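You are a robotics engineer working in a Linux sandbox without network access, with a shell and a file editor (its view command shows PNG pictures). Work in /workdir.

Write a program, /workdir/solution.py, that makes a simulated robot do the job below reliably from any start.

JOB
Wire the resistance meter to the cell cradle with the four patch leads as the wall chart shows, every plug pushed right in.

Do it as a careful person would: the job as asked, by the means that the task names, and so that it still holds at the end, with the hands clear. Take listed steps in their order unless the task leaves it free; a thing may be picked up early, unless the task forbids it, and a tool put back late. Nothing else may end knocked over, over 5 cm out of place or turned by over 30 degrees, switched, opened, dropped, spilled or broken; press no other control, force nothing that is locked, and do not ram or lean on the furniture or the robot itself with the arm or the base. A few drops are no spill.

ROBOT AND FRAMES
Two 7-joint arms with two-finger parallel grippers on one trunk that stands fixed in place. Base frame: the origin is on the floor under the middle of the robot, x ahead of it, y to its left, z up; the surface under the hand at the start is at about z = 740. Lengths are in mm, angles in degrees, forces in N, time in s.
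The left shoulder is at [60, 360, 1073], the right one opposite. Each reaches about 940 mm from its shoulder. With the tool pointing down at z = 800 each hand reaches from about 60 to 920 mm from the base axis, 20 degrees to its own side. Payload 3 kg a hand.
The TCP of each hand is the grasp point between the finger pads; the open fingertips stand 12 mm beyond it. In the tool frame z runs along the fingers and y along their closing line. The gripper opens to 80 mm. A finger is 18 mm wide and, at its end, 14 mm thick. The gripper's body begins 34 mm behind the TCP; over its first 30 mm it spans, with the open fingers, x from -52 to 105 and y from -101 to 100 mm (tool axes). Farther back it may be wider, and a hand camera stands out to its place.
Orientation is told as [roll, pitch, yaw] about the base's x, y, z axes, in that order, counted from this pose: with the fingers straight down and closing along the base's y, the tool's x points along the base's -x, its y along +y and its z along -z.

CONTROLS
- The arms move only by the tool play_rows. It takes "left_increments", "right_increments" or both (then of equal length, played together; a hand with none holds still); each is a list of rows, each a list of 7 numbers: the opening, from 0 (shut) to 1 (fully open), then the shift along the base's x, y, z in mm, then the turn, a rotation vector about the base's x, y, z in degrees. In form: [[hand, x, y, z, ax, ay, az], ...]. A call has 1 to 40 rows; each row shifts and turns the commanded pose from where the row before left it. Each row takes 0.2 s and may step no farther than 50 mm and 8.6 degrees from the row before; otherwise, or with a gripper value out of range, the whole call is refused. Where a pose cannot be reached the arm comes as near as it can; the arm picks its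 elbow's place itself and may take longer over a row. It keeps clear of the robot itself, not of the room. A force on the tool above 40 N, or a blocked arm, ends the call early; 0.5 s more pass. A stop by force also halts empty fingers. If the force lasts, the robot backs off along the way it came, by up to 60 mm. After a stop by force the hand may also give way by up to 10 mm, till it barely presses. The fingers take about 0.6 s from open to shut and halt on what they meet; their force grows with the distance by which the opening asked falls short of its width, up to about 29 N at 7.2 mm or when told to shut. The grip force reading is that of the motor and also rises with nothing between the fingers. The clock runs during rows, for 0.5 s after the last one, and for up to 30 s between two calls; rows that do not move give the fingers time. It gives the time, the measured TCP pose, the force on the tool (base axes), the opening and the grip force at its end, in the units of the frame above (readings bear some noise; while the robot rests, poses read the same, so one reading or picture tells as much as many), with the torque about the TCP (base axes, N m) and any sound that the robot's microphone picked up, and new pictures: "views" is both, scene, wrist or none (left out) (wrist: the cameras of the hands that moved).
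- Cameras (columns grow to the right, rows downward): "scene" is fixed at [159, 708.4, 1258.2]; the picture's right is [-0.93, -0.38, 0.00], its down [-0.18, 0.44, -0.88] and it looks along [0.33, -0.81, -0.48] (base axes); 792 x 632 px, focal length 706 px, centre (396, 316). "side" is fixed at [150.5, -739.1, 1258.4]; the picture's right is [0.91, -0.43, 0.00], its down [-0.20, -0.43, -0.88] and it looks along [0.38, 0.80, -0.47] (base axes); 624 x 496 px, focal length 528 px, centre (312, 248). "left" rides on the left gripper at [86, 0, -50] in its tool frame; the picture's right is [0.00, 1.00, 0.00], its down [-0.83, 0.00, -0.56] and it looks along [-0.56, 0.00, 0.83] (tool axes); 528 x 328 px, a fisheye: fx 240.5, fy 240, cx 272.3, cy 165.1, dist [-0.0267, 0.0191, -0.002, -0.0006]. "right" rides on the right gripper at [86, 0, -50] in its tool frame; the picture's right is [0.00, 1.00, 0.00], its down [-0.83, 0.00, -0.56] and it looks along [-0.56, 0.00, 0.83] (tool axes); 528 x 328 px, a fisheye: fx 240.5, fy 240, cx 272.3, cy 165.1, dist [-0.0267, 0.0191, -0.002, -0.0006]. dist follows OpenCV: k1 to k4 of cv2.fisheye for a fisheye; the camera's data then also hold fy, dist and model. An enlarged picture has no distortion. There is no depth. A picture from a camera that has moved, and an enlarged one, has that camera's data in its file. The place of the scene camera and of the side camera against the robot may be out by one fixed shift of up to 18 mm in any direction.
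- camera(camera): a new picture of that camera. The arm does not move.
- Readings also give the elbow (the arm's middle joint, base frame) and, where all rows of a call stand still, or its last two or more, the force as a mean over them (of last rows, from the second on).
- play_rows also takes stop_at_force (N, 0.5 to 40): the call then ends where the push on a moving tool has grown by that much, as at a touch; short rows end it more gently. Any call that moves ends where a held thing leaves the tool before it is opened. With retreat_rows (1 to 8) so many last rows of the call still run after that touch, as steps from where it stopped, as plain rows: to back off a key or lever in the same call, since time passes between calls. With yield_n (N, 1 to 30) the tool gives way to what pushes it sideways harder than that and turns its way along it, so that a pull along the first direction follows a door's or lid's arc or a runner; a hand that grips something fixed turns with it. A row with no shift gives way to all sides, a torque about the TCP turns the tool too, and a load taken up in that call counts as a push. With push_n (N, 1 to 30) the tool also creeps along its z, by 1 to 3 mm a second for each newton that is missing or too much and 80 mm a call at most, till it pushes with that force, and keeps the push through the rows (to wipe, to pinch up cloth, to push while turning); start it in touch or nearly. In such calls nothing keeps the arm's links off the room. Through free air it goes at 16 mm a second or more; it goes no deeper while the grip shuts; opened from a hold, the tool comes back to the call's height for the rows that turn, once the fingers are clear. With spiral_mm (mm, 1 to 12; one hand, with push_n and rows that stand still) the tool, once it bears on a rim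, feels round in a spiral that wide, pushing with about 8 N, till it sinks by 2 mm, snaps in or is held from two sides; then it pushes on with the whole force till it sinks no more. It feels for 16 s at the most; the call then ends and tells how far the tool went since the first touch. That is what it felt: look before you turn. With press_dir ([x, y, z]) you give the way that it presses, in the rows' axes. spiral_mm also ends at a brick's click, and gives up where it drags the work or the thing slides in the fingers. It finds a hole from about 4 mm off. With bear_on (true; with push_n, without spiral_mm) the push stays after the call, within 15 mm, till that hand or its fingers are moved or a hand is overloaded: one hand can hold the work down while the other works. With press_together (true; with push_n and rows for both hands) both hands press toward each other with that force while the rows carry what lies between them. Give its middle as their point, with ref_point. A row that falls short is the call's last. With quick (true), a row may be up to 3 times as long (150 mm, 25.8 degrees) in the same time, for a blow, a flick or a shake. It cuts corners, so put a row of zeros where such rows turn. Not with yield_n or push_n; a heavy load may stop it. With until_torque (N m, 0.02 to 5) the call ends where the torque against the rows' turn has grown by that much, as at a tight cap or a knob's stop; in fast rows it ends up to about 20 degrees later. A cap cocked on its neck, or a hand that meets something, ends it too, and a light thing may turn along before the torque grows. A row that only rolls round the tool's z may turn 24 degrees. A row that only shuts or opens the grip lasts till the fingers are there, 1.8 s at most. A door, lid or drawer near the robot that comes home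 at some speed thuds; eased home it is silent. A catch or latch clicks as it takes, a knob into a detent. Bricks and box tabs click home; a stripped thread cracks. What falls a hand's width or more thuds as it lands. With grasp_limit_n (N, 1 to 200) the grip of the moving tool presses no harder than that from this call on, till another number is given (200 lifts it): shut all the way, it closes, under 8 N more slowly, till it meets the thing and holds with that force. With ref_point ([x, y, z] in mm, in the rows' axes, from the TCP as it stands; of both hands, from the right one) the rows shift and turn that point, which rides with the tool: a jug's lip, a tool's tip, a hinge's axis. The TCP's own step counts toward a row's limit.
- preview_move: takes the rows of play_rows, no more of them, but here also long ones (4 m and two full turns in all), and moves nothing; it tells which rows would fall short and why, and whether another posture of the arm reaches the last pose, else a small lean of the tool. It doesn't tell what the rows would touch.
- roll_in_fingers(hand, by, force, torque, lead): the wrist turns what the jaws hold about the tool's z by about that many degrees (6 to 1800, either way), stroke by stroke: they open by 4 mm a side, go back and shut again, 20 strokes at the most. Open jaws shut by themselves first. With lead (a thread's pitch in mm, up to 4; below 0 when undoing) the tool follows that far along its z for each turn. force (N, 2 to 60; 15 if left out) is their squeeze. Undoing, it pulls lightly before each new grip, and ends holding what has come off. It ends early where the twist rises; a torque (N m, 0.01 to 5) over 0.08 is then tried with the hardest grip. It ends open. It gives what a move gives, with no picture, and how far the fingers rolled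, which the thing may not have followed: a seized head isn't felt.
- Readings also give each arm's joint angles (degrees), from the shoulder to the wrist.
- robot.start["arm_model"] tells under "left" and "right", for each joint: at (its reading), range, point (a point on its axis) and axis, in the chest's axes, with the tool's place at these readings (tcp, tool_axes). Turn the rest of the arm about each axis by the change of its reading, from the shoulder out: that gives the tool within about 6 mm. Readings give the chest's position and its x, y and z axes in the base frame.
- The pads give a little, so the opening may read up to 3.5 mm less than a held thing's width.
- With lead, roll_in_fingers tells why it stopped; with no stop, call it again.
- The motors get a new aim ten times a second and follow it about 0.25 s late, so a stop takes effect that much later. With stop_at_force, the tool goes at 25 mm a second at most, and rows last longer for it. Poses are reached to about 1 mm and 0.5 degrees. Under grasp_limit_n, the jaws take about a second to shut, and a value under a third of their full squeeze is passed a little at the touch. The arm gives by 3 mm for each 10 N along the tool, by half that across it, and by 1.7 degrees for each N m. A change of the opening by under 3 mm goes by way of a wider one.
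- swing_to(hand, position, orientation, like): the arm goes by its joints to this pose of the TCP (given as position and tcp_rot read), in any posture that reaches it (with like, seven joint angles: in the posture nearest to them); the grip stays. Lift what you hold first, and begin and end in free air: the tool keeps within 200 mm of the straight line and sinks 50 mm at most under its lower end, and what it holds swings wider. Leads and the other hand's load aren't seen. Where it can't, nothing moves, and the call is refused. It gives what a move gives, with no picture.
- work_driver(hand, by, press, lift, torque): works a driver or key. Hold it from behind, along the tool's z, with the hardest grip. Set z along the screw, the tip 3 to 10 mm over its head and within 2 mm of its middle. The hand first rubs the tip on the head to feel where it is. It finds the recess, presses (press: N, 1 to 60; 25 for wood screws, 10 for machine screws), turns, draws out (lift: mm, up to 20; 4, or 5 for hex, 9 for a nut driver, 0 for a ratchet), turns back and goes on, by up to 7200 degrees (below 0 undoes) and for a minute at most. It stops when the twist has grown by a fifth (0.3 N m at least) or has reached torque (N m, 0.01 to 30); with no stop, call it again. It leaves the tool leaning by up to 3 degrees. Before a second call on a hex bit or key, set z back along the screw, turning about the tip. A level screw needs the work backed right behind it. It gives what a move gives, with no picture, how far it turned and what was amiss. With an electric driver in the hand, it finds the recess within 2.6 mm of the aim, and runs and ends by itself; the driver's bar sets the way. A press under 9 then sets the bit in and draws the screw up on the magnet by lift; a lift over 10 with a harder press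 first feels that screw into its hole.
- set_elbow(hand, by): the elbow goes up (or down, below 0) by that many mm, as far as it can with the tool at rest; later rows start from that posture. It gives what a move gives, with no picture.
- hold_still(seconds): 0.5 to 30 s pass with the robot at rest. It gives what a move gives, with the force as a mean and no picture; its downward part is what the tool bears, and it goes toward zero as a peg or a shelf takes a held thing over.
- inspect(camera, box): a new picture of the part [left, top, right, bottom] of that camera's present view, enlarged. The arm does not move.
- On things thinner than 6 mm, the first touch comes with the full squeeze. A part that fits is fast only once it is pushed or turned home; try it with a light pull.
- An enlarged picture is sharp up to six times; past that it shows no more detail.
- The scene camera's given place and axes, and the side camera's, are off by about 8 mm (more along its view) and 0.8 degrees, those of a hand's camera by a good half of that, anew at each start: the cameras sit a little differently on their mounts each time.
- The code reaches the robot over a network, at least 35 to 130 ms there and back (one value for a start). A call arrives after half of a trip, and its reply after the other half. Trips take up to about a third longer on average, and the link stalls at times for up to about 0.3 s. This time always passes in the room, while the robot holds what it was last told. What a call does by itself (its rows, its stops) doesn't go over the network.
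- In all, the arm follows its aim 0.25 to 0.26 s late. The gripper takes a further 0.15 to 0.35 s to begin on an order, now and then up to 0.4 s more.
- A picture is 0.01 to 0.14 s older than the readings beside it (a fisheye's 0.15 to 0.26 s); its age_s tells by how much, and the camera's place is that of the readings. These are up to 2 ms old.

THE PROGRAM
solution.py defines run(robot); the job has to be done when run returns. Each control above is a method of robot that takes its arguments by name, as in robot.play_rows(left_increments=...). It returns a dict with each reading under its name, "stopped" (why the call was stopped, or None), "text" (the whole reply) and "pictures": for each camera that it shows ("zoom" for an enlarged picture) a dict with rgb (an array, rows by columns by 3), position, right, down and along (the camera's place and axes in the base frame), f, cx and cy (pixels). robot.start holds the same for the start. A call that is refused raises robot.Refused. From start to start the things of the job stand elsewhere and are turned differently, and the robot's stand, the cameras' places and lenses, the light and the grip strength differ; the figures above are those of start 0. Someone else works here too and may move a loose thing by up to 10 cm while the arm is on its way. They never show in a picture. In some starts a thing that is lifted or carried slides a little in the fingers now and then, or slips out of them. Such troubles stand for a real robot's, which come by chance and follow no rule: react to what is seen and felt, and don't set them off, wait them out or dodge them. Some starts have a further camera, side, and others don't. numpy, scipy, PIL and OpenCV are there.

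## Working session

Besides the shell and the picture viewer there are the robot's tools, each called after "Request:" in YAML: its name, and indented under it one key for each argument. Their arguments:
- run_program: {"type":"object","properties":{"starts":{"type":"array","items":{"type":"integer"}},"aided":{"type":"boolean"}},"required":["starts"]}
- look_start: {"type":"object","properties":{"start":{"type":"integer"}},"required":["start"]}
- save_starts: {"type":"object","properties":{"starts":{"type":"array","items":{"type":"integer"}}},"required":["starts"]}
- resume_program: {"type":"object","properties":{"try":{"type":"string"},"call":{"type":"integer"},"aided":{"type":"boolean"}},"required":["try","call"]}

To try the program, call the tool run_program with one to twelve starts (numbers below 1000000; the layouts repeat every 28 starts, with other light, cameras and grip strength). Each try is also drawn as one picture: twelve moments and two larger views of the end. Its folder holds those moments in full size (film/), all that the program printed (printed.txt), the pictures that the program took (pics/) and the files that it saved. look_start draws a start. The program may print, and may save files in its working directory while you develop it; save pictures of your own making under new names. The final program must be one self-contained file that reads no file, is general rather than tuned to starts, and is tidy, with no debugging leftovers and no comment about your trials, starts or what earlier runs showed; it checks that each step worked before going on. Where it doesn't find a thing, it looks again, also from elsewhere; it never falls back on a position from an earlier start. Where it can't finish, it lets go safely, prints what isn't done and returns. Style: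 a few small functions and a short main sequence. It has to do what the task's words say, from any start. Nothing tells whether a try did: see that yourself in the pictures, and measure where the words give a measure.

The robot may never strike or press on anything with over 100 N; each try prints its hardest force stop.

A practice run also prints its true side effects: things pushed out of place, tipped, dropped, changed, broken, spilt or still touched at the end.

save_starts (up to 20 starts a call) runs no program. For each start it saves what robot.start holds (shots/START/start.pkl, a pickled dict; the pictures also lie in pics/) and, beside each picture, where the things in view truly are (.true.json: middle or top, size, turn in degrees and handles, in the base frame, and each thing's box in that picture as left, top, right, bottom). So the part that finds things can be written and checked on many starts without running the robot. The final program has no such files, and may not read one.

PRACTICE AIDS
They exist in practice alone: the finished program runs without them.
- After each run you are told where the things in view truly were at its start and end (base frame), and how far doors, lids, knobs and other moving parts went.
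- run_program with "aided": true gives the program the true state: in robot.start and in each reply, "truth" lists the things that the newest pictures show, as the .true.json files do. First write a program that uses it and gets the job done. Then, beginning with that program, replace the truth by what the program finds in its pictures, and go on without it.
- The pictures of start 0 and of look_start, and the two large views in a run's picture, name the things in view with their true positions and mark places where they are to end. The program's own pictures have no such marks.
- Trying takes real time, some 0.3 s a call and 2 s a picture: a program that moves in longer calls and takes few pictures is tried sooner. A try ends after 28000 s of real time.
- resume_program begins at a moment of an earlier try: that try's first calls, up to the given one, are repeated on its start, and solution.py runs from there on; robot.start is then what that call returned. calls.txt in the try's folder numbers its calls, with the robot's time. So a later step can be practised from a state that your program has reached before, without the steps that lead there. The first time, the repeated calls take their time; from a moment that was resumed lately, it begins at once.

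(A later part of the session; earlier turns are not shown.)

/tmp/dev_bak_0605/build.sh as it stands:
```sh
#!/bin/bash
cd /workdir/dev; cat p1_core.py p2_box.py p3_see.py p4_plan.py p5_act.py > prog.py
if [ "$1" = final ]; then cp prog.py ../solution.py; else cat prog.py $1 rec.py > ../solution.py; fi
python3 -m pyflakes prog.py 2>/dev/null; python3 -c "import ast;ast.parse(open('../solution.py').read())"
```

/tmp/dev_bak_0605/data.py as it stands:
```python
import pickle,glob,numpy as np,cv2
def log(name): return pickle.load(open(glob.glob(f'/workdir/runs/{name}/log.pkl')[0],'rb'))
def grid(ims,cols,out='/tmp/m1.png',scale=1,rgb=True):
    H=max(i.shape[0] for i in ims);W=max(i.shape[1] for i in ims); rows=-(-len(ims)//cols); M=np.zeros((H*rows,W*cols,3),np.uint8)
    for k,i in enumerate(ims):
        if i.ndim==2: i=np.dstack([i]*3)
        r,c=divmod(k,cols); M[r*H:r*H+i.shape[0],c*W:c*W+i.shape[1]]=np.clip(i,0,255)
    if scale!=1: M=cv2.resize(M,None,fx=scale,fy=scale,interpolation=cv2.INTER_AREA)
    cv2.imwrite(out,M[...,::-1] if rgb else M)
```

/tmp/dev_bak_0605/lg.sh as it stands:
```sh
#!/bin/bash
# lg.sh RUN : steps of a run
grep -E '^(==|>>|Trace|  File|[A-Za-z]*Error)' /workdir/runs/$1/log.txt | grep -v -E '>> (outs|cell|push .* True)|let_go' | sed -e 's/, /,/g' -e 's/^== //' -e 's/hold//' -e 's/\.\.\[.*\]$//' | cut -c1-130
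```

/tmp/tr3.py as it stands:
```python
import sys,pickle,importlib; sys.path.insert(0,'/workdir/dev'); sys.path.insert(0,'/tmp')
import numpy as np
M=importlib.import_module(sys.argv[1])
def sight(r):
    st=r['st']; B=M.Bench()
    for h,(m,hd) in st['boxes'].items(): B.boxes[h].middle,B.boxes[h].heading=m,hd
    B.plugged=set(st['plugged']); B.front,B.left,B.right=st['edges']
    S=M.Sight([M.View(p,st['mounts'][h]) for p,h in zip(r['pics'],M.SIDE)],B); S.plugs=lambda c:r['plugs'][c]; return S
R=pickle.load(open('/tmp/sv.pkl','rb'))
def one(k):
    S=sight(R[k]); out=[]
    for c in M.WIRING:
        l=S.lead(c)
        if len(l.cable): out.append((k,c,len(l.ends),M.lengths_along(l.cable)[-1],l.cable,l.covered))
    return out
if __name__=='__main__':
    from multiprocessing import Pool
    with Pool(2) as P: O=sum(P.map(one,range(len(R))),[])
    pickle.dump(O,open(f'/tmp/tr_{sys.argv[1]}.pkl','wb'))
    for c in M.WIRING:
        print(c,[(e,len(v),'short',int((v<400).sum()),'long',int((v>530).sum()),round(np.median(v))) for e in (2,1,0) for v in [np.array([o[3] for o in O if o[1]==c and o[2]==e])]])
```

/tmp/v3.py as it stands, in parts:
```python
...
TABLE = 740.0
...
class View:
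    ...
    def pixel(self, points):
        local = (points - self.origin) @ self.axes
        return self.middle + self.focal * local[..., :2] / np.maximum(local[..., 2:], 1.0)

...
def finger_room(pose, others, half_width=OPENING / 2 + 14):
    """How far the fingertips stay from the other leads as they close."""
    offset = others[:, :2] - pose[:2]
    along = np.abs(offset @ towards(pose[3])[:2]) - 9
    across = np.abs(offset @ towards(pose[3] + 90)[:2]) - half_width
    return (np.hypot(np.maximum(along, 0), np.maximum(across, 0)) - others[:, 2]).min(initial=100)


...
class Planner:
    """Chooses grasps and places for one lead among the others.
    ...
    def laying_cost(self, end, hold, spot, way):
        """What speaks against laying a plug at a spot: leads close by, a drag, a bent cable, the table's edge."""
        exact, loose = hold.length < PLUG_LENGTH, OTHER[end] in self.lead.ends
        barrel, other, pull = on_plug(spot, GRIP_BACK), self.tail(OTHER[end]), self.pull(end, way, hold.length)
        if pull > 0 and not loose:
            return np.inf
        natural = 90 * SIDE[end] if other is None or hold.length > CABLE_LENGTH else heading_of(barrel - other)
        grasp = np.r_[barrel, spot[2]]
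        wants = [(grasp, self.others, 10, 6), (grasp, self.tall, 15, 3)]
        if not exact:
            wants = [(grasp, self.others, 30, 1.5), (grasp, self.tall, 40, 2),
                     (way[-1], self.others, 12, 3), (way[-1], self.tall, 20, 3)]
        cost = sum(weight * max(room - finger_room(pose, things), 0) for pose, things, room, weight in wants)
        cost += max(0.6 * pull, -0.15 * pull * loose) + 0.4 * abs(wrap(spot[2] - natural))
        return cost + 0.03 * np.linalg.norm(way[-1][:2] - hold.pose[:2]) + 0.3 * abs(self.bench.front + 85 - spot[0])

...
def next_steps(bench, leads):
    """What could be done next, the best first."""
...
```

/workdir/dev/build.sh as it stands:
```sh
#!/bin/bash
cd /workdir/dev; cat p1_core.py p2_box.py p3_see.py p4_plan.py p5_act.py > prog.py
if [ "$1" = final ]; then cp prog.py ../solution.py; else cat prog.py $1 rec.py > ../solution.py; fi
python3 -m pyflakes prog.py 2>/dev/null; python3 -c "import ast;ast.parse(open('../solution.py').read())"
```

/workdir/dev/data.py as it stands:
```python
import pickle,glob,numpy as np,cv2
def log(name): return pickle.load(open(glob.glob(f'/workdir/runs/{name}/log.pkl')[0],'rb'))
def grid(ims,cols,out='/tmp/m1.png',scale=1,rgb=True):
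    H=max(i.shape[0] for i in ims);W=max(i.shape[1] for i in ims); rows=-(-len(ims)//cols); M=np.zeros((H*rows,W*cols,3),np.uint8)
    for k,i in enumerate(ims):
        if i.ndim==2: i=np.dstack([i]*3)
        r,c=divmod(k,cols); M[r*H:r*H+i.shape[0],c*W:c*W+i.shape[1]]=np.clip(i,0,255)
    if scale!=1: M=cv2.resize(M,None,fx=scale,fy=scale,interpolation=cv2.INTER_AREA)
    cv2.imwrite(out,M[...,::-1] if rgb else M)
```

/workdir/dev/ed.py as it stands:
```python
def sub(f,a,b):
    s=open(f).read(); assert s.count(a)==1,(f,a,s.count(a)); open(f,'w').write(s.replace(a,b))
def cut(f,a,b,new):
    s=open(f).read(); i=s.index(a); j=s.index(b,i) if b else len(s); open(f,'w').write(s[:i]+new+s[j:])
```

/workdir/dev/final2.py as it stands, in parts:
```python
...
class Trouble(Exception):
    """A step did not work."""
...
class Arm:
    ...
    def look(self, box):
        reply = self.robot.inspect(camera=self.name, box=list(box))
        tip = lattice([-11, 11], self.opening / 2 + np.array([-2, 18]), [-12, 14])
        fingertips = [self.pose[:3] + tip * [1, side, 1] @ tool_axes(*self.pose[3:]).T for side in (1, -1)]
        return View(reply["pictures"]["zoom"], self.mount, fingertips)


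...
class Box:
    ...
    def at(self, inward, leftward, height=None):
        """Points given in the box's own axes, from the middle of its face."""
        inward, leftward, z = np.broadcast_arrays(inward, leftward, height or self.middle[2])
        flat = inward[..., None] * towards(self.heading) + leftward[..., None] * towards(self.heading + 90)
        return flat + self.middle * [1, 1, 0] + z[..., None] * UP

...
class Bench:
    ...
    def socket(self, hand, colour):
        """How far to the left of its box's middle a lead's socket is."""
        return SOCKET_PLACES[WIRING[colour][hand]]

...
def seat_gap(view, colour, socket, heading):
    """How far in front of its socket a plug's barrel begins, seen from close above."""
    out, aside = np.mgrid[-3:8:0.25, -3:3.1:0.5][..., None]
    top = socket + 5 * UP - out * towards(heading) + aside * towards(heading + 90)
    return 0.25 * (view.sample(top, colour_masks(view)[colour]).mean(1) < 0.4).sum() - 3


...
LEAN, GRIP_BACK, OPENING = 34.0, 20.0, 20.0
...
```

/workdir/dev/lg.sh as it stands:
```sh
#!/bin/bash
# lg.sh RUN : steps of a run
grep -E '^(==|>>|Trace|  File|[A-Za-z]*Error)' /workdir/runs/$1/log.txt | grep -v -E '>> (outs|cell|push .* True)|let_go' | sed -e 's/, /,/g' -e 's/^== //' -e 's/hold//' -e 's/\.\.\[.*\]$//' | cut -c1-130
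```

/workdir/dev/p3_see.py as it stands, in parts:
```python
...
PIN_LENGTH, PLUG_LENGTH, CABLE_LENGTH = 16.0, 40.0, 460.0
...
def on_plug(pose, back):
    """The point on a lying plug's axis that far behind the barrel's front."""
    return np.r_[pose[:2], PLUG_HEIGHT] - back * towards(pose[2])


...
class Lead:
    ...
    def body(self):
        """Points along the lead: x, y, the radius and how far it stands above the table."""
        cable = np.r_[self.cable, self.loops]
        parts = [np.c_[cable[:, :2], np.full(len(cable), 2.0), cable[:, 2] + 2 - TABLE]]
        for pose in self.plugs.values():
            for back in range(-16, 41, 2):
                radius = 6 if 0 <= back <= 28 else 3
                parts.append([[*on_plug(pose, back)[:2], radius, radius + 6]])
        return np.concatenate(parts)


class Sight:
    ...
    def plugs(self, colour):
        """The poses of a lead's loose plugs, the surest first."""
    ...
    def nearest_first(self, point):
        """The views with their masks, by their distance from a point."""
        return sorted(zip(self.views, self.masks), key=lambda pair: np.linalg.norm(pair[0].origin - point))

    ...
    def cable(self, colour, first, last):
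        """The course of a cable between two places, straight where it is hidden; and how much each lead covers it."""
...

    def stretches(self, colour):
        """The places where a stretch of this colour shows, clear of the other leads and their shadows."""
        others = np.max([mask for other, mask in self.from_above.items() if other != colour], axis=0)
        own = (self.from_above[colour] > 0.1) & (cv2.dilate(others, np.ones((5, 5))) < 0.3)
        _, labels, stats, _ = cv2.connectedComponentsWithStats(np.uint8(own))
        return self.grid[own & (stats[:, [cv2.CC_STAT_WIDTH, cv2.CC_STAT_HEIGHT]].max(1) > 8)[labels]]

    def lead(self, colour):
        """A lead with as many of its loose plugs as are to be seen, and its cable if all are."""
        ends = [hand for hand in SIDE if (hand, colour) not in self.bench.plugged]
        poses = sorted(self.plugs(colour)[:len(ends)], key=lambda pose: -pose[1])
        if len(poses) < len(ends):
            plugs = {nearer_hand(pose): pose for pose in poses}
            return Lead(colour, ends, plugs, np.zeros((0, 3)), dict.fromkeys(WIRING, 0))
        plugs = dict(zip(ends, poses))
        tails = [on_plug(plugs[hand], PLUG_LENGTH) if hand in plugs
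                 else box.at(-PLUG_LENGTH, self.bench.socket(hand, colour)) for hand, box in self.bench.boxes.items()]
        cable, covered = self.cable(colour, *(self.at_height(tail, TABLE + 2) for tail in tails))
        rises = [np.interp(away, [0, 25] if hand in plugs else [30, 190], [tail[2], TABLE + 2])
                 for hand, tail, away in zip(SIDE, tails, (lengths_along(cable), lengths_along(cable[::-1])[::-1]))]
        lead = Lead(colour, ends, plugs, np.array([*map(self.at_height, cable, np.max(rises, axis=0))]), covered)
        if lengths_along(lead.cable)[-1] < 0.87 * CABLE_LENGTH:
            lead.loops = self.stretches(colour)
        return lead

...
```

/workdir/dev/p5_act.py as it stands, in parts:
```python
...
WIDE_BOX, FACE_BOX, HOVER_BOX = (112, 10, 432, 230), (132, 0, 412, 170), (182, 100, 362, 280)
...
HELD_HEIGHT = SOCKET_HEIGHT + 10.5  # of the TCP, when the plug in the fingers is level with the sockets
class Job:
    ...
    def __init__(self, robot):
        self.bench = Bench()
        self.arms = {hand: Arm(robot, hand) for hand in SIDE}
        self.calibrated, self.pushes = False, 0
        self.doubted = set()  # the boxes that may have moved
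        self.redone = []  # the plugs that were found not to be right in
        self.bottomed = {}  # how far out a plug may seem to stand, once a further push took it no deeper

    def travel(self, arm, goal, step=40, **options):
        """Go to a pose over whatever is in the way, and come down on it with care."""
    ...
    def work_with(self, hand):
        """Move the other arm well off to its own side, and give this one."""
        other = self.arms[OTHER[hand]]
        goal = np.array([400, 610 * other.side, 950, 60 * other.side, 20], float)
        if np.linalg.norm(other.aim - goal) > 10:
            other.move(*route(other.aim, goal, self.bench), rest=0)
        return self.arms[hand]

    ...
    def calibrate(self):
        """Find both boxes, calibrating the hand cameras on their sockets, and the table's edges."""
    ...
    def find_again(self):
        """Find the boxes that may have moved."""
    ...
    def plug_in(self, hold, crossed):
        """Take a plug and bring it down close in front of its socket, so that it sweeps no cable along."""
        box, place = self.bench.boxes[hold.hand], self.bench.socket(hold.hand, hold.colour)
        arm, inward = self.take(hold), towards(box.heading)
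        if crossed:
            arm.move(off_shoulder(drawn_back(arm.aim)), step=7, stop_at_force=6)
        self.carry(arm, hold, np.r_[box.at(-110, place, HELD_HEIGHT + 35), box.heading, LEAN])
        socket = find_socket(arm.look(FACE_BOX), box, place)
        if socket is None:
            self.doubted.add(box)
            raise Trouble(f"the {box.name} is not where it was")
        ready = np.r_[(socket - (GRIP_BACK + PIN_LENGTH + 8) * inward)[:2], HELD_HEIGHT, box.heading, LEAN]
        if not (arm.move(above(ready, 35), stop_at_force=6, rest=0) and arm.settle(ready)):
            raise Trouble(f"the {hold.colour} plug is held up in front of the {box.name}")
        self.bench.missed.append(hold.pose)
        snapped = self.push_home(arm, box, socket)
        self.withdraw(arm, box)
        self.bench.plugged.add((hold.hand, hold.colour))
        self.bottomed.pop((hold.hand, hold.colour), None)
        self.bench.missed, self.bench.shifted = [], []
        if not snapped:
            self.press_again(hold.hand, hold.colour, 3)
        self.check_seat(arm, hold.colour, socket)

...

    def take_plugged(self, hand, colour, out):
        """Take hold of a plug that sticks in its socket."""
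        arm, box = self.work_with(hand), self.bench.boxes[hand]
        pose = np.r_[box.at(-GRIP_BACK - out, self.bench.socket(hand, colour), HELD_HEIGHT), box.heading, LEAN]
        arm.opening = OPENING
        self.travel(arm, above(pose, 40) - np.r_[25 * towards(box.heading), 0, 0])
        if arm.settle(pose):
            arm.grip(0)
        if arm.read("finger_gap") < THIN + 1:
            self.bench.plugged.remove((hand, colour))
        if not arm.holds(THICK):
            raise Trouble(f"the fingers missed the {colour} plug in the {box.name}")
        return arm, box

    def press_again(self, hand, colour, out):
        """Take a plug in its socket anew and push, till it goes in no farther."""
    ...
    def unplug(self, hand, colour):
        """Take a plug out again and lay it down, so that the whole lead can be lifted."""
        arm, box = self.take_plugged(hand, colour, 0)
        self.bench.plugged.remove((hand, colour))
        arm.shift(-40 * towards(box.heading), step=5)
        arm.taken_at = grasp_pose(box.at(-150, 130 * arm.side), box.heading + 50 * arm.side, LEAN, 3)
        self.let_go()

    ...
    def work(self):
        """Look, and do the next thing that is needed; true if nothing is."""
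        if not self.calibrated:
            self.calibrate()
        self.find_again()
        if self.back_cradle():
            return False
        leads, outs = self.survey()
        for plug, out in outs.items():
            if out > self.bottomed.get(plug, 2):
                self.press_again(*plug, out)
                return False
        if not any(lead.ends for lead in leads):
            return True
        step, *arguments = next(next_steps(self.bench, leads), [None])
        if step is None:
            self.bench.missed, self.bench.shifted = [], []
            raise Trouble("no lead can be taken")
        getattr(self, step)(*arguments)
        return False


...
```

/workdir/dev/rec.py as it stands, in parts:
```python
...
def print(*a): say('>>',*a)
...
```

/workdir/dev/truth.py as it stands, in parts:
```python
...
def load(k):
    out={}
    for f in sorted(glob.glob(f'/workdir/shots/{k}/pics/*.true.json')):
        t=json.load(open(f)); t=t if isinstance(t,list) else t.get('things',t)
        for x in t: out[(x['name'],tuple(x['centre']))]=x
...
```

View /tmp/m1.png

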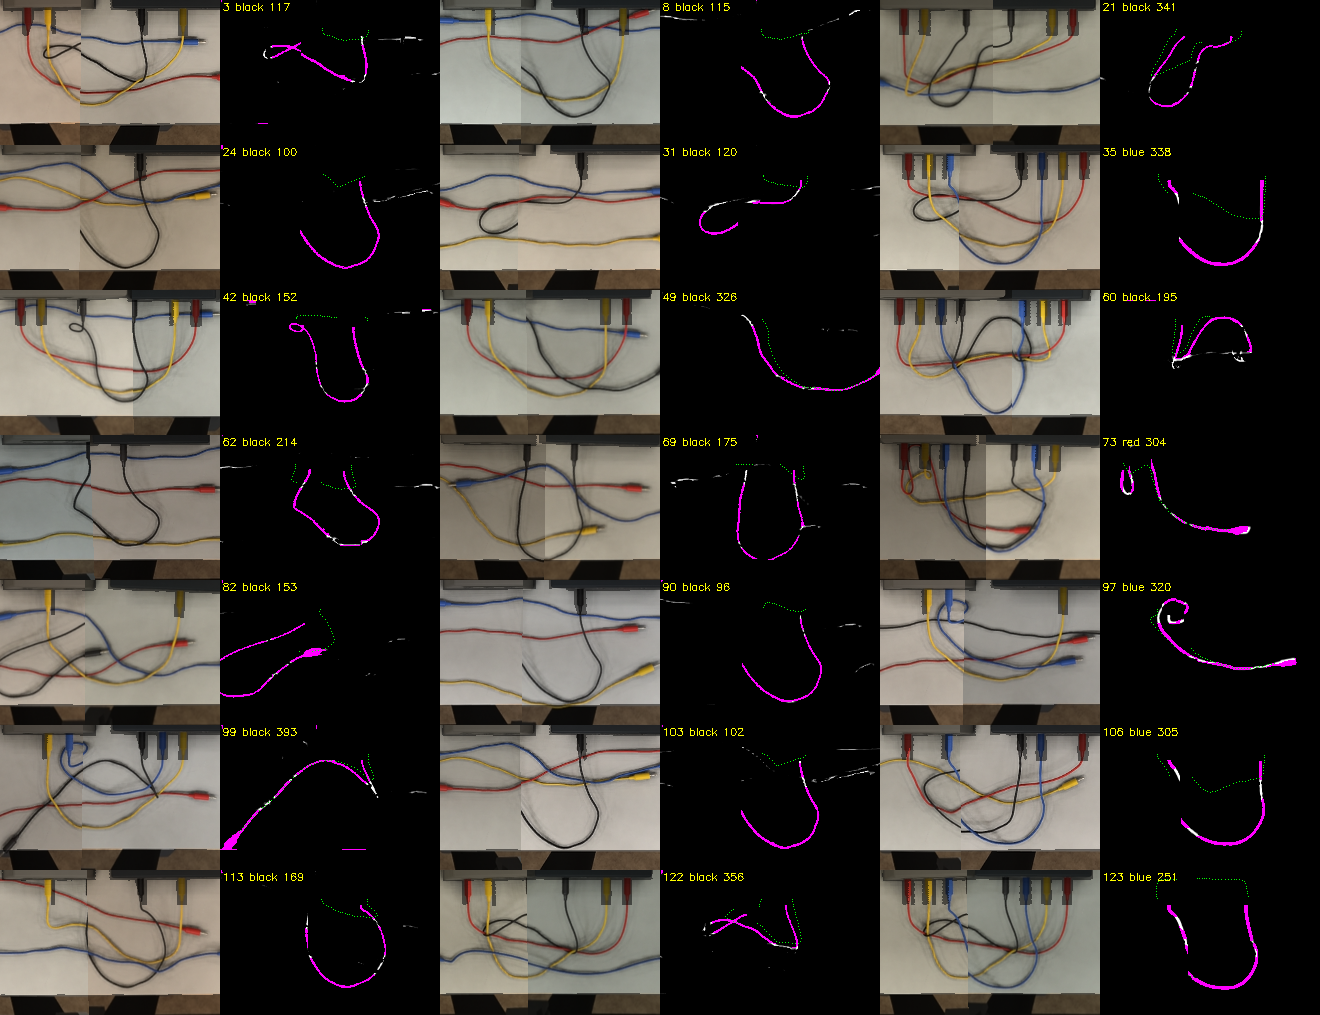

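```bash
cd /tmp; cat > tr6.py <<'E'
import sys,time; sys.path.insert(0,'/tmp')
from tr3 import *
def plan(S):
    leads=[S.lead(c) for c in M.WIRING]
    if not any(l.ends for l in leads): return 'done'
    st=next(M.next_steps(S.bench,leads),None)
    if st is None: return None
    h=[a for a in st if isinstance(a,M.Hold)]
    if not h: return st
    h=h[0]; return (st[0],h.colour,h.hand,round(h.length),h.width,st[-1] if st[0]=='plug_in' else np.round(st[-1][-1][:2]).astype(int).tolist())
def two(k):
    t=time.time(); return k,plan(sight(R[k])),round(time.time()-t,1)
if __name__=='__main__':
    ks=sorted({o[0] for o in pickle.load(open('/tmp/tr_v0.pkl','rb')) if o[3]<400})
    from multiprocessing import Pool
    with Pool(2) as P: O=P.map(two,ks)
    pickle.dump(O,open(f'/tmp/pl_{sys.argv[1]}.pkl','wb'))
E
python3 tr6.py v0; python3 tr6.py v3; python3 - <<'E'
import pickle
A,B=[pickle.load(open(f'/tmp/pl_{v}.pkl','rb')) for v in('v0','v3')]; R=pickle.load(open('/tmp/sv.pkl','rb'))
print(len(A),max(a[2] for a in A),max(b[2] for b in B))
for a,b in zip(A,B):
    if a[1]!=b[1]: print(R[a[0]]['run'],R[a[0]]['n'],a[1],'->',b[1])
E
```

```text
89 2.0 2.3
045_start200 77 ('plug_in', 'yellow', 'left', 0, 12.0, np.False_) -> ('shift_plug', 'red', 'left', 13, 12.0, [346, 122])
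045_start213 147 ('plug_in', 'yellow', 'left', 0, 12.0, np.False_) -> ('shift_plug', 'yellow', 'right', 13, 12.0, [325, -32])
045_start213 291 ('shift_plug', 'red', 'right', 13, 12.0, [323, -62]) -> ('shift_plug', 'red', 'right', 13, 12.0, [325, -167])
051_start245 90 ('shift_plug', 'red', 'right', 13, 12.0, [418, -77]) -> ('shift_plug', 'red', 'right', 13, 12.0, [418, -62])
051_start245 137 ('plug_in', 'red', 'right', 0, 12.0, np.False_) -> ('shift_plug', 'red', 'right', 13, 12.0, [438, -182])
051_start245 161 ('plug_in', 'red', 'right', 0, 12.0, np.False_) -> ('shift_plug', 'red', 'right', 13, 12.0, [438, -182])
051_start245 185 ('plug_in', 'red', 'right', 0, 12.0, np.False_) -> ('shift_plug', 'red', 'right', 13, 12.0, [438, -182])
051_start245 208 ('plug_in', 'red', 'right', 0, 12.0, np.False_) -> ('shift_plug', 'red', 'right', 13, 12.0, [438, -182])
051_start245 230 ('plug_in', 'red', 'right', 0, 12.0, np.False_) -> ('shift_plug', 'red', 'right', 13, 12.0, [438, -182])
051_start245 254 ('plug_in', 'red', 'right', 0, 12.0, np.False_) -> ('shift_plug', 'red', 'right', 13, 12.0, [438, -182])
051_start245 277 ('plug_in', 'red', 'right', 0, 12.0, np.False_) -> ('shift_plug', 'red', 'right', 22, 12.0, [440, -173])
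051_start247 197 ('plug_in', 'red', 'left', 0, 12.0, np.False_) -> ('shift_plug', 'red', 'right', 13, 12.0, [335, -77])
```

```bash
cd /workdir/dev; cat > /tmp/e.py <<'E'
from ed import *
cut('p3_see.py','    def stretches(self','    def lead(self, colour):','''    def stretches(self, colour):
        """The places where long stretches of a colour show; the other leads' shadows do not count."""
        own = self.from_above[colour] > 0.1
        others = np.max([mask for other, mask in self.from_above.items() if other != colour], axis=0)
        clear = own & (cv2.dilate(others, np.ones((5, 5))) < 0.3)
        _, labels, stats, _ = cv2.connectedComponentsWithStats(np.uint8(clear))
        long = clear & (stats[:, [cv2.CC_STAT_WIDTH, cv2.CC_STAT_HEIGHT]].max(1) > 8)[labels]
        return self.grid[own & (cv2.dilate(np.uint8(long), np.ones((11, 11))) > 0)]

''')
E
PYTHONPATH=.:$PYTHONPATH python3 /tmp/e.py; cat p1_core.py p2_box.py p3_see.py p4_plan.py p5_act.py > /tmp/v3.py; cd /tmp; python3 tr6.py v3; python3 - <<'E'
import pickle
A,B=[pickle.load(open(f'/tmp/pl_{v}.pkl','rb')) for v in('v0','v3')]; R=pickle.load(open('/tmp/sv.pkl','rb'))
print(len(A),max(a[2] for a in A),max(b[2] for b in B))
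for a,b in zip(A,B):
    if a[1]!=b[1]: print(R[a[0]]['run'],R[a[0]]['n'],a[1],'->',b[1])
E
cd /workdir/dev; python3 rs.py 051_start245 136 5 | cut -c1-20
```

```text
89 2.0 1.9
045_start200 77 ('plug_in', 'yellow', 'left', 0, 12.0, np.False_) -> ('shift_plug', 'red', 'left', 13, 12.0, [346, 122])
045_start213 147 ('plug_in', 'yellow', 'left', 0, 12.0, np.False_) -> ('shift_plug', 'yellow', 'right', 13, 12.0, [325, -32])
045_start213 291 ('shift_plug', 'red', 'right', 13, 12.0, [323, -62]) -> ('shift_plug', 'red', 'right', 13, 12.0, [325, -167])
051_start245 90 ('shift_plug', 'red', 'right', 13, 12.0, [418, -77]) -> ('shift_plug', 'red', 'right', 13, 12.0, [418, -62])
051_start245 137 ('plug_in', 'red', 'right', 0, 12.0, np.False_) -> ('shift_plug', 'red', 'right', 13, 12.0, [438, -182])
051_start245 161 ('plug_in', 'red', 'right', 0, 12.0, np.False_) -> ('shift_plug', 'red', 'right', 13, 12.0, [438, -182])
051_start245 185 ('plug_in', 'red', 'right', 0, 12.0, np.False_) -> ('shift_plug', 'red', 'right', 13, 12.0, [438, -182])
051_start245 208 ('plug_in', 'red', 'right', 0, 12.0, np.False_) -> ('shift_plug', 'red', 'right', 13, 12.0, [438, -182])
051_start245 230 ('plug_in', 'red', 'right', 0, 12.0, np.False_) -> ('shift_plug', 'red', 'right', 13, 12.0, [438, -182])
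051_start245 254 ('plug_in', 'red', 'right', 0, 12.0, np.False_) -> ('shift_plug', 'red', 'right', 22, 12.0, [440, -173])
051_start245 277 ('plug_in', 'red', 'right', 0, 12.0, np.False_) -> ('shift_plug', 'red', 'right', 22, 12.0, [440, -173])
051_start247 197 ('plug_in', 'red', 'left', 0, 12.0, np.False_) -> ('shift_plug', 'red', 'right', 13, 12.0, [333, -92])
136 {'mounts': {'lef
```

```bash
cd /tmp; cat > tr7.py <<'E'
import sys; sys.path.insert(0,'/tmp')
from tr3 import *
import cv2
from data import grid
ims=[]
for r in R:
    if r['run']=='051_start245' and r['n'] in(90,137,161,277):
        S=sight(r); leads=[S.lead(c) for c in M.WIRING]; v=S.views[1]; im=v.rgb.copy()
        for p in v.pixel(leads[0].loops): im[int(np.clip(p[1],0,527)),int(np.clip(p[0],0,527))]=(0,255,0)
        ims.append(cv2.resize(im[230:430,0:260],None,fx=2.5,fy=2.5,interpolation=cv2.INTER_NEAREST))
        P=M.Planner(S.bench,leads[3],leads); pl=leads[3].plugs['right']
        print(r['n'],pl.round(1),[round(M.finger_room(np.r_[M.on_plug(pl,b),pl[2]],P.others,2),1) for b in (13,5,22,-10)])
grid(ims,2)
E
python3 tr7.py v3
```

```text
90 [ 499.6 -148.2  -96.5] [np.float64(42.9), np.float64(42.9), np.float64(42.9), np.float64(43.0)]
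137 [ 416.8  -93.1 -103. ] [np.float64(0.1), np.float64(2.4), np.float64(0.1), np.float64(5.9)]
161 [ 419.9 -101.6 -101.5] [np.float64(2.7), np.float64(4.3), np.float64(2.1), np.float64(13.9)]
277 [ 421.8 -103.5 -100.5] [np.float64(-2.0), np.float64(-2.0), np.float64(1.0), np.float64(3.9)]
```

View /tmp/m1.png

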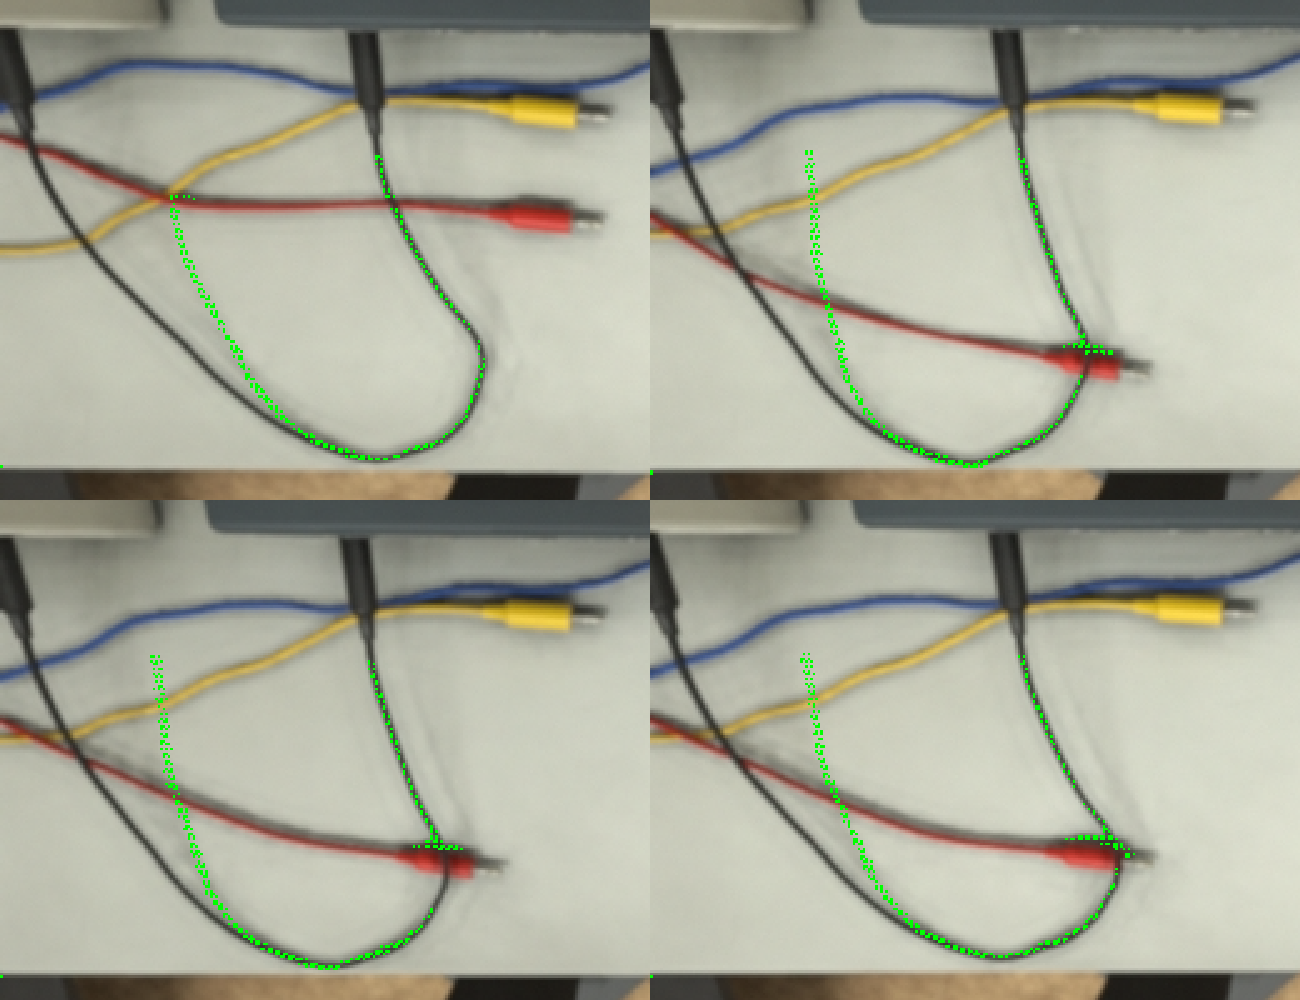

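```bash
cd /workdir/dev; cat > /tmp/e.py <<'E'
from ed import *
sub('p3_see.py','''        cable = np.r_[self.cable, self.loops]
        parts = [np.c_[cable[:, :2], np.full(len(cable), 2.0), cable[:, 2] + 2 - TABLE]]
''','''        parts = [np.c_[places[:, :2], np.full(len(places), radius), places[:, 2] + 2 - TABLE]
                 for places, radius in ((self.cable, 2.0), (self.loops, 5.0))]
''')
sub('p4_plan.py','''        grasp = np.r_[barrel, spot[2]]
        wants = [(grasp, self.others, 10, 6), (grasp, self.tall, 15, 3)]
''','''        grasp, pin = np.r_[barrel, spot[2]], np.r_[on_plug(spot, -PIN_LENGTH / 2), spot[2]]
        wants = [(grasp, self.others, 10, 6), (grasp, self.tall, 15, 3), (pin, self.others, 10, 2)]
''')
E
PYTHONPATH=.:$PYTHONPATH python3 /tmp/e.py; cat p1_core.py p2_box.py p3_see.py p4_plan.py p5_act.py > /tmp/v3.py; cd /tmp; python3 tr6.py v3; python3 - <<'E'
import pickle
A,B=[pickle.load(open(f'/tmp/pl_{v}.pkl','rb')) for v in('v0','v3')]; R=pickle.load(open('/tmp/sv.pkl','rb'))
print(len(A),max(a[2] for a in A),max(b[2] for b in B))
for a,b in zip(A,B):
    if a[1]!=b[1]: print(R[a[0]]['run'],R[a[0]]['n'],a[1],'->',b[1])
E
cd /workdir/dev; python3 rs.py 051_start245 136 5 | cut -c1-20
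```

```text
89 2.0 2.3
045_start200 77 ('plug_in', 'yellow', 'left', 0, 12.0, np.False_) -> ('shift_plug', 'red', 'left', 13, 12.0, [346, 122])
045_start213 147 ('plug_in', 'yellow', 'left', 0, 12.0, np.False_) -> ('shift_plug', 'yellow', 'right', 5, 12.0, [324, -10])
045_start213 291 ('shift_plug', 'red', 'right', 13, 12.0, [323, -62]) -> ('shift_plug', 'red', 'right', 13, 12.0, [325, -167])
045_start214 200 ('shift_plug', 'black', 'right', 13, 12.0, [304, -263]) -> ('shift_plug', 'black', 'right', 13, 12.0, [284, -218])
051_start245 90 ('shift_plug', 'red', 'right', 13, 12.0, [418, -77]) -> ('shift_plug', 'red', 'right', 13, 12.0, [428, -32])
051_start245 137 ('plug_in', 'red', 'right', 0, 12.0, np.False_) -> ('shift_plug', 'red', 'right', -10, 4.0, [434, -205])
051_start245 161 ('plug_in', 'red', 'right', 0, 12.0, np.False_) -> ('shift_plug', 'red', 'right', 5, 12.0, [437, -190])
051_start245 185 ('plug_in', 'red', 'right', 0, 12.0, np.False_) -> ('shift_plug', 'red', 'right', 5, 12.0, [437, -190])
051_start245 208 ('plug_in', 'red', 'right', 0, 12.0, np.False_) -> ('shift_plug', 'red', 'right', -10, 4.0, [434, -205])
051_start245 230 ('plug_in', 'red', 'right', 0, 12.0, np.False_) -> ('shift_plug', 'red', 'right', -10, 4.0, [434, -205])
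051_start245 254 ('plug_in', 'red', 'right', 0, 12.0, np.False_) -> ('shift_plug', 'red', 'right', -10, 4.0, [434, -205])
051_start245 277 ('plug_in', 'red', 'right', 0, 12.0, np.False_) -> ('shift_plug', 'red', 'right', -10, 4.0, [434, -205])
051_start247 197 ('plug_in', 'red', 'left', 0, 12.0, np.False_) -> ('shift_plug', 'red', 'right', -10, 4.0, [370, -84])
136 {'mounts': {'lef
```

Request:
resume_program:
  try: "051_start245"
  call: 135

```text
start 245: the program ran to its end; ended at 608 s after 116 calls; force stops 0; side effects: none; picture: runs/053_start245/film.png
truly, at the start (base frame, mm): red patch lead middle [531.0, 118.0, 743.0]; red banana plug middle [558.0, 374.0, 746.0], turned -6.0 degrees; red banana plug middle [501.0, -139.0, 746.0], turned -5.0 degrees; yellow patch lead middle [505.0, 107.0, 742.0]; yellow banana plug middle [463.0, 360.0, 746.0], turned 10.0 degrees; yellow banana plug middle [552.0, -143.0, 746.0], turned -5.0 degrees; blue patch lead middle [563.0, -40.0, 743.0]; blue banana plug middle [530.0, 216.0, 746.0], turned 7.0 degrees; blue banana plug middle [589.0, -298.0, 746.0], turned 7.0 degrees; black patch lead middle [471.0, -20.0, 742.0]; black banana plug middle [442.0, 237.0, 746.0], turned 6.0 degrees; black banana plug middle [497.0, -278.0, 746.0], turned 6.0 degrees; cell cradle middle [635.0, -130.0, 795.0], turned -90.0 degrees; blue relay middle [563.0, -393.0, 773.0], turned -90.0 degrees; red blade fuse middle [520.0, -393.0, 765.0], turned -90.0 degrees; orange blade fuse middle [483.0, -393.0, 765.0], turned -90.0 degrees
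truly, at the end (base frame, mm): red patch lead middle [517.0, 2.0, 762.0]; red banana plug middle [574.0, 174.0, 785.0], turned -89.0 degrees; red banana plug middle [574.0, -184.0, 785.0], turned 90.0 degrees; yellow patch lead middle [490.0, -2.0, 772.0]; yellow banana plug middle [574.0, 138.0, 785.0], turned -90.0 degrees; yellow banana plug middle [574.0, -148.0, 785.0], turned 90.0 degrees; blue patch lead middle [550.0, -41.0, 744.0]; blue banana plug middle [520.0, 216.0, 746.0], turned -5.0 degrees; blue banana plug middle [587.0, -299.0, 746.0], turned -174.0 degrees; black patch lead middle [446.0, -36.0, 758.0]; black banana plug middle [574.0, 66.0, 785.0], turned -89.0 degrees; black banana plug middle [574.0, -76.0, 785.0], turned 91.0 degrees; resistance meter middle [635.0, 120.0, 797.0], turned -90.0 degrees; cell cradle middle [635.0, -130.0, 795.0], turned -90.0 degrees; red blade fuse middle [520.0, -393.0, 765.0], turned -90.0 degrees; blue relay middle [563.0, -393.0, 773.0], turned -90.0 degrees
```

```bash
cd /workdir/dev; ./lg.sh 053_start245 | uniq -c; cd /tmp; cat > tr7.py <<'E'
import sys; sys.path.insert(0,'/tmp')
from tr3 import *
import cv2
from data import grid
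ims=[]
for r in R:
    if (r['run'],r['n']) in(('051_start247',197),('045_start213',147),('045_start200',77)):
        S=sight(r); leads=[S.lead(c) for c in M.WIRING]; v=S.views[1]; im=v.rgb.copy()
        for p in v.pixel(leads[0].loops): im[int(np.clip(p[1],0,527)),int(np.clip(p[0],0,527))]=(0,255,0)
        ims.append(cv2.resize(im[200:440,0:260],None,fx=1.7,fy=1.7,interpolation=cv2.INTER_NEAREST))
grid(ims,3)
E
python3 tr7.py v3
```

```text
      1 #2 shift_plug (red,right,[415,-103,754,-102,0],s=-10,o20) [434,-205,794,-100,0]
      1 #20 plug_in (red,right,[438,-175,757,-104,34],s=0,o20) False
      1 >> seat red -0.5
      1 #46 shift_plug (yellow,left,[465,365,756,95,15],s=527,o20) [426,-140,1276,90,-29]
      1 #67 plug_in (yellow,left,[417,346,757,73,34],s=0,o20) False
      1 >> seat yellow 0.0
      1 #92 plug_in (yellow,right,[426,-148,757,-78,34],s=0,o20) False
      1 >> seat yellow -0.75
```

```bash
cd /workdir/dev; ./build.sh final; cp ../solution.py final3.py; awk 'length>120' ../solution.py | wc -l; grep -n 'print(' ../solution.py
```

```text
0
1314:            print(trouble)
1317:    print("Not done:", [(job.bench.boxes[hand].name, colour) for hand in SIDE for colour in WIRING
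```

View /tmp/m1.png

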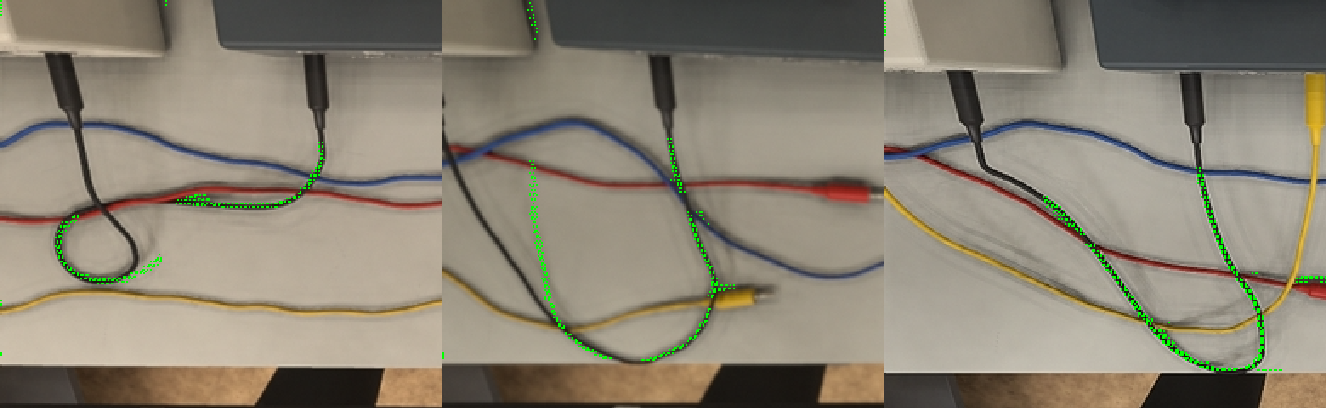

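```bash
cd /workdir/dev; cat > /tmp/e.py <<'E'
from ed import *
sub('p3_see.py','cv2.dilate(others, np.ones((5, 5))) < 0.3','cv2.dilate(others, np.ones((9, 9))) < 0.3')
sub('p3_see.py','.max(1) > 8)[labels]','.max(1) > 10)[labels]')
E
cp /tmp/v3.py /tmp/v4.py; PYTHONPATH=.:$PYTHONPATH python3 /tmp/e.py; cat p1_core.py p2_box.py p3_see.py p4_plan.py p5_act.py > /tmp/v3.py; cd /tmp; cat > tr8.py <<'E'
import sys; sys.path.insert(0,'/tmp')
from tr3 import *
import cv2
from data import grid
def near(k):
    r=R[k]; S=sight(r); leads=[S.lead(c) for c in M.WIRING]; ims=[]
    for l in leads:
        pts=np.concatenate([o.loops for o in leads if o is not l])
        for pl in l.plugs.values():
            if len(pts) and np.linalg.norm(pts[:,:2]-M.on_plug(pl,14)[:2],axis=1).min()<32:
                v=S.nearest_first(M.on_plug(pl,14))[0][0]; c=v.pixel(M.on_plug(pl,14))
                im=cv2.resize(cv2.getRectSubPix(v.rgb,(90,90),tuple(map(float,c))),None,fx=2.4,fy=2.4)
                for p in (v.pixel(pts)-c+45)*2.4: cv2.circle(im,(int(p[0]),int(p[1])),1,(0,255,0),-1)
                cv2.putText(im,f"{r['run'][-3:]} {r['n']}",(2,12),0,.45,(0,0,0),1); ims.append(im)
    return ims
if __name__=='__main__':
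    ks=sorted({o[0] for o in pickle.load(open('/tmp/tr_v0.pkl','rb')) if o[3]<400})
    from multiprocessing import Pool
    with Pool(2) as P: ims=sum(P.map(near,ks),[])
    print(len(ims)); grid(ims[:30],6)
E
python3 tr8.py v4; python3 tr8.py v3
```

```text
15
9
```

View /tmp/m1.png

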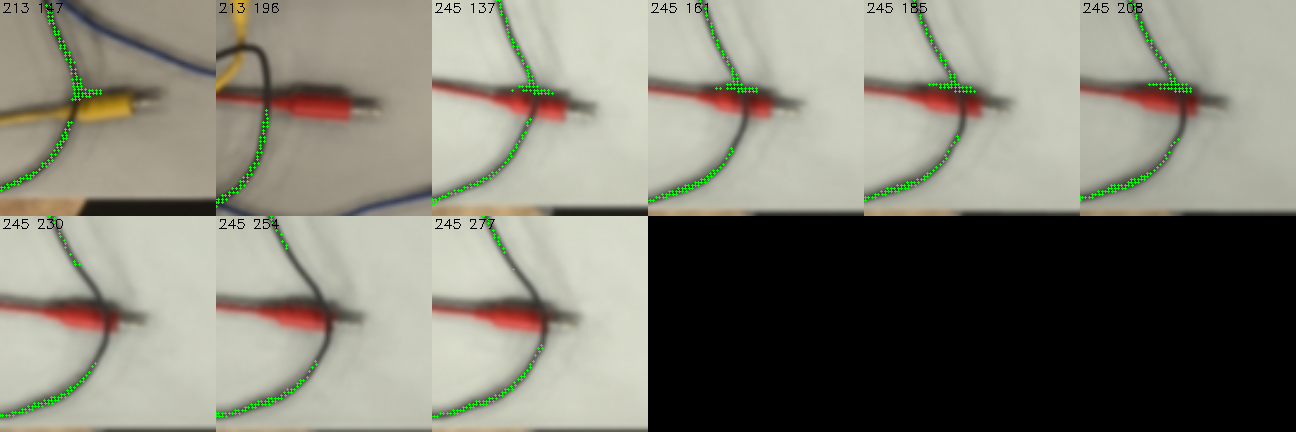

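```bash
cd /workdir/dev; sed -n '/^== #359/,$p' ../runs/051_start246/log.txt | sed 's/ q\[[^]]*\] e[0-9]*//' | cut -c1-130; grep -B9 '^== #359' ../runs/051_start246/log.txt | sed 's/ q\[[^]]*\] e[0-9]*//' | cut -c1-130
```

```text
== #359 press_again right red 3
#360 t899 r [435.7,-205.2,835.2] h0 l34 F[1,-1,-1] g20.3 travel<take_plugged<press_again  
#361 t902 r [459.6,-204.4,796.5] h0 l34 F[0,0,0] g20.3 take_plugged<press_again<plug_in  
#362 t903 r [461.2,-203.4,795.1] h0 l34 F[0,0,0] g20.3 take_plugged<press_again<plug_in  
#363 t904 r [461.2,-203.2,795.1] h0 l34 F[0,0,0] g10.3 grip<take_plugged<press_again  
#364 t908 r [466.1,-203.4,795.6] h0 l33 F[-21,-4,4] g10.3 press_again<plug_in ['heard: snap'] 
#365 t909 r [466.0,-203.5,795.6] h0 l33 F[-20,-3,4] g10.3 withdraw<press_again<plug_in  
#366 t911 r [466.0,-203.5,795.7] h0 l33 F[0,0,0] g19.5 grip<withdraw<press_again  
#367 t913 r [450.6,-203.8,835.2] h0 l34 F[0,0,0] g19.5 withdraw<press_again<plug_in  
#368 t921 r [393.7,-204.4,985.2] h1 l0 F[0,0,0] g19.5 withdraw<press_again<plug_in  
#369 t923 r [432.4,-206.2,834.5] h1 l34 F[0,1,0] g19.5 travel<take_plugged<press_again  
#370 t924 r [441.2,-206.1,825.4] h1 l34 F[0,0,0] g19.5 take_plugged<press_again<plug_in  
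>> the fingers missed the red plug in the cradle
== #370 let_go
#371 t927 r [405.8,-197.3,1002.2] h-0 l14 F[0,0,0] g79.8 look_down<stand_back<overview  
#372 t929 r [404.5,-199.9,1000.3] h-0 l14 F[0,1,0] g79.8 untwist<look_down<stand_back  
#373 t933 l [406.0,199.7,999.6] h0 l14 F[0,-1,0] g79.9 look_down<stand_back<overview  
#374 pic left overview<survey
#375 pic right overview<survey
#351 t873 r [440.8,-204.2,793.3] h0 l34 F[0,0,0] g10.5 plug_in  
#352 t874 r [440.2,-205.1,795.8] h0 l34 F[0,0,0] g10.5 plug_in  
#353 t878 r [460.4,-203.7,796.7] h0 l32 F[-5,1,1] g10.5 push<push_home<plug_in  STOP  it sank and bears again, or is held from two
#354 t879 r [459.7,-203.6,795.9] h0 l34 F[0,0,2] g10.5 push_home<plug_in  
#355 t883 r [460.8,-203.0,794.8] h0 l33 F[-22,-2,5] g10.5 push<push_home<plug_in  
#356 t884 r [460.8,-203.3,795.2] h0 l33 F[-20,-2,4] g10.5 withdraw<plug_in  
#357 t886 r [460.6,-203.5,795.9] h0 l33 F[0,0,0] g20.3 grip<withdraw<plug_in  
#358 t888 r [445.0,-203.8,834.1] h0 l34 F[1,-1,0] g20.3 withdraw<plug_in  
#359 t896 r [386.7,-205.4,986.5] h1 l0 F[0,1,-1] g20.3 withdraw<plug_in  
== #359 press_again right red 3
```

```bash
cd /workdir/dev; cat > /tmp/e.py <<'E'
from ed import *
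cut('p5_act.py','''        if not snapped:
            self.press_again(hold.hand''','''    def take_plugged(''','''        self.unchecked.append((hold.hand, hold.colour, socket))
        if not snapped:
            self.press_again(hold.hand, hold.colour, 3)

    def check_seat(self, hand, colour, socket):
        """Look at a plug from close above; it is drawn out again if something keeps it off the face."""
        arm, box, place = self.work_with(hand), self.bench.boxes[hand], self.bench.socket(hand, colour)
        self.travel(arm, np.r_[box.at(-80, place, HELD_HEIGHT + 35), box.heading, LEAN], rest=3)
        if seat_gap(arm.look(FACE_BOX), colour, socket, box.heading) > 1:
            self.redone.append((hand, colour))
            if (hand, colour) in self.bench.plugged and self.redone.count((hand, colour)) < 3:
                self.unplug(hand, colour)
            raise Trouble(f"the {colour} plug did not go right into the {box.name}")

''')
sub('p5_act.py','''        self.redone = []  # the plugs that were found not to be right in
''','''        self.unchecked, self.redone = [], []  # the plugs not yet looked at in their sockets, and those found amiss
''')
sub('p5_act.py','''            self.calibrate()
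        self.find_again()
''','''            self.calibrate()
        if self.unchecked:
            self.check_seat(*self.unchecked.pop())
        self.find_again()
''')
E
PYTHONPATH=.:$PYTHONPATH python3 /tmp/e.py; ./build.sh final; cp ../solution.py final3.py; mkdir -p old10; cp p?_*.py old10/; awk 'length>120' ../solution.py | wc -l; diff final2.py final3.py
```

```text
0
519a520
>         self.loops = np.zeros((0, 3))  # places of the cable that its course has cut short
526c527,528
<         parts = [np.c_[self.cable[:, :2], np.full(len(self.cable), 2.0), self.cable[:, 2] + 2 - TABLE]]
---
>         parts = [np.c_[places[:, :2], np.full(len(places), radius), places[:, 2] + 2 - TABLE]
>                  for places, radius in ((self.cable, 2.0), (self.loops, 5.0))]
582a585,593
>     def stretches(self, colour):
>         """The places where long stretches of a colour show; the other leads' shadows do not count."""
>         own = self.from_above[colour] > 0.1
>         others = np.max([mask for other, mask in self.from_above.items() if other != colour], axis=0)
>         clear = own & (cv2.dilate(others, np.ones((9, 9))) < 0.3)
>         _, labels, stats, _ = cv2.connectedComponentsWithStats(np.uint8(clear))
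>         long = clear & (stats[:, [cv2.CC_STAT_WIDTH, cv2.CC_STAT_HEIGHT]].max(1) > 10)[labels]
>         return self.grid[own & (cv2.dilate(np.uint8(long), np.ones((11, 11))) > 0)]
> 
596c607,610
<         return Lead(colour, ends, plugs, np.array([*map(self.at_height, cable, np.max(rises, axis=0))]), covered)
---
>         lead = Lead(colour, ends, plugs, np.array([*map(self.at_height, cable, np.max(rises, axis=0))]), covered)
>         if lengths_along(lead.cable)[-1] < 0.87 * CABLE_LENGTH:
>             lead.loops = self.stretches(colour)
>         return lead
818,819c832,833
<         grasp = np.r_[barrel, spot[2]]
<         wants = [(grasp, self.others, 10, 6), (grasp, self.tall, 15, 3)]
---
>         grasp, pin = np.r_[barrel, spot[2]], np.r_[on_plug(spot, -PIN_LENGTH / 2), spot[2]]
>         wants = [(grasp, self.others, 10, 6), (grasp, self.tall, 15, 3), (pin, self.others, 10, 2)]
929c943
<         self.redone = []  # the plugs that were found not to be right in
---
>         self.unchecked, self.redone = [], []  # the plugs not yet looked at in their sockets, and those found amiss
1189a1204
>         self.unchecked.append((hold.hand, hold.colour, socket))
1192d1206
<         self.check_seat(arm, hold.colour, socket)
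1194c1208
<     def check_seat(self, arm, colour, socket):
---
>     def check_seat(self, hand, colour, socket):
1196,1197c1210,1211
<         box, plug = self.bench.boxes[arm.name], (arm.name, colour)
<         self.travel(arm, np.r_[box.at(-80, self.bench.socket(*plug), HELD_HEIGHT + 35), box.heading, LEAN], rest=3)
---
>         arm, box, place = self.work_with(hand), self.bench.boxes[hand], self.bench.socket(hand, colour)
>         self.travel(arm, np.r_[box.at(-80, place, HELD_HEIGHT + 35), box.heading, LEAN], rest=3)
1199,1201c1213,1215
<             self.redone.append(plug)
<             if self.redone.count(plug) < 3:
<                 self.unplug(*plug)
---
>             self.redone.append((hand, colour))
>             if (hand, colour) in self.bench.plugged and self.redone.count((hand, colour)) < 3:
>                 self.unplug(hand, colour)
1274a1289,1290
>         if self.unchecked:
>             self.check_seat(*self.unchecked.pop())
```

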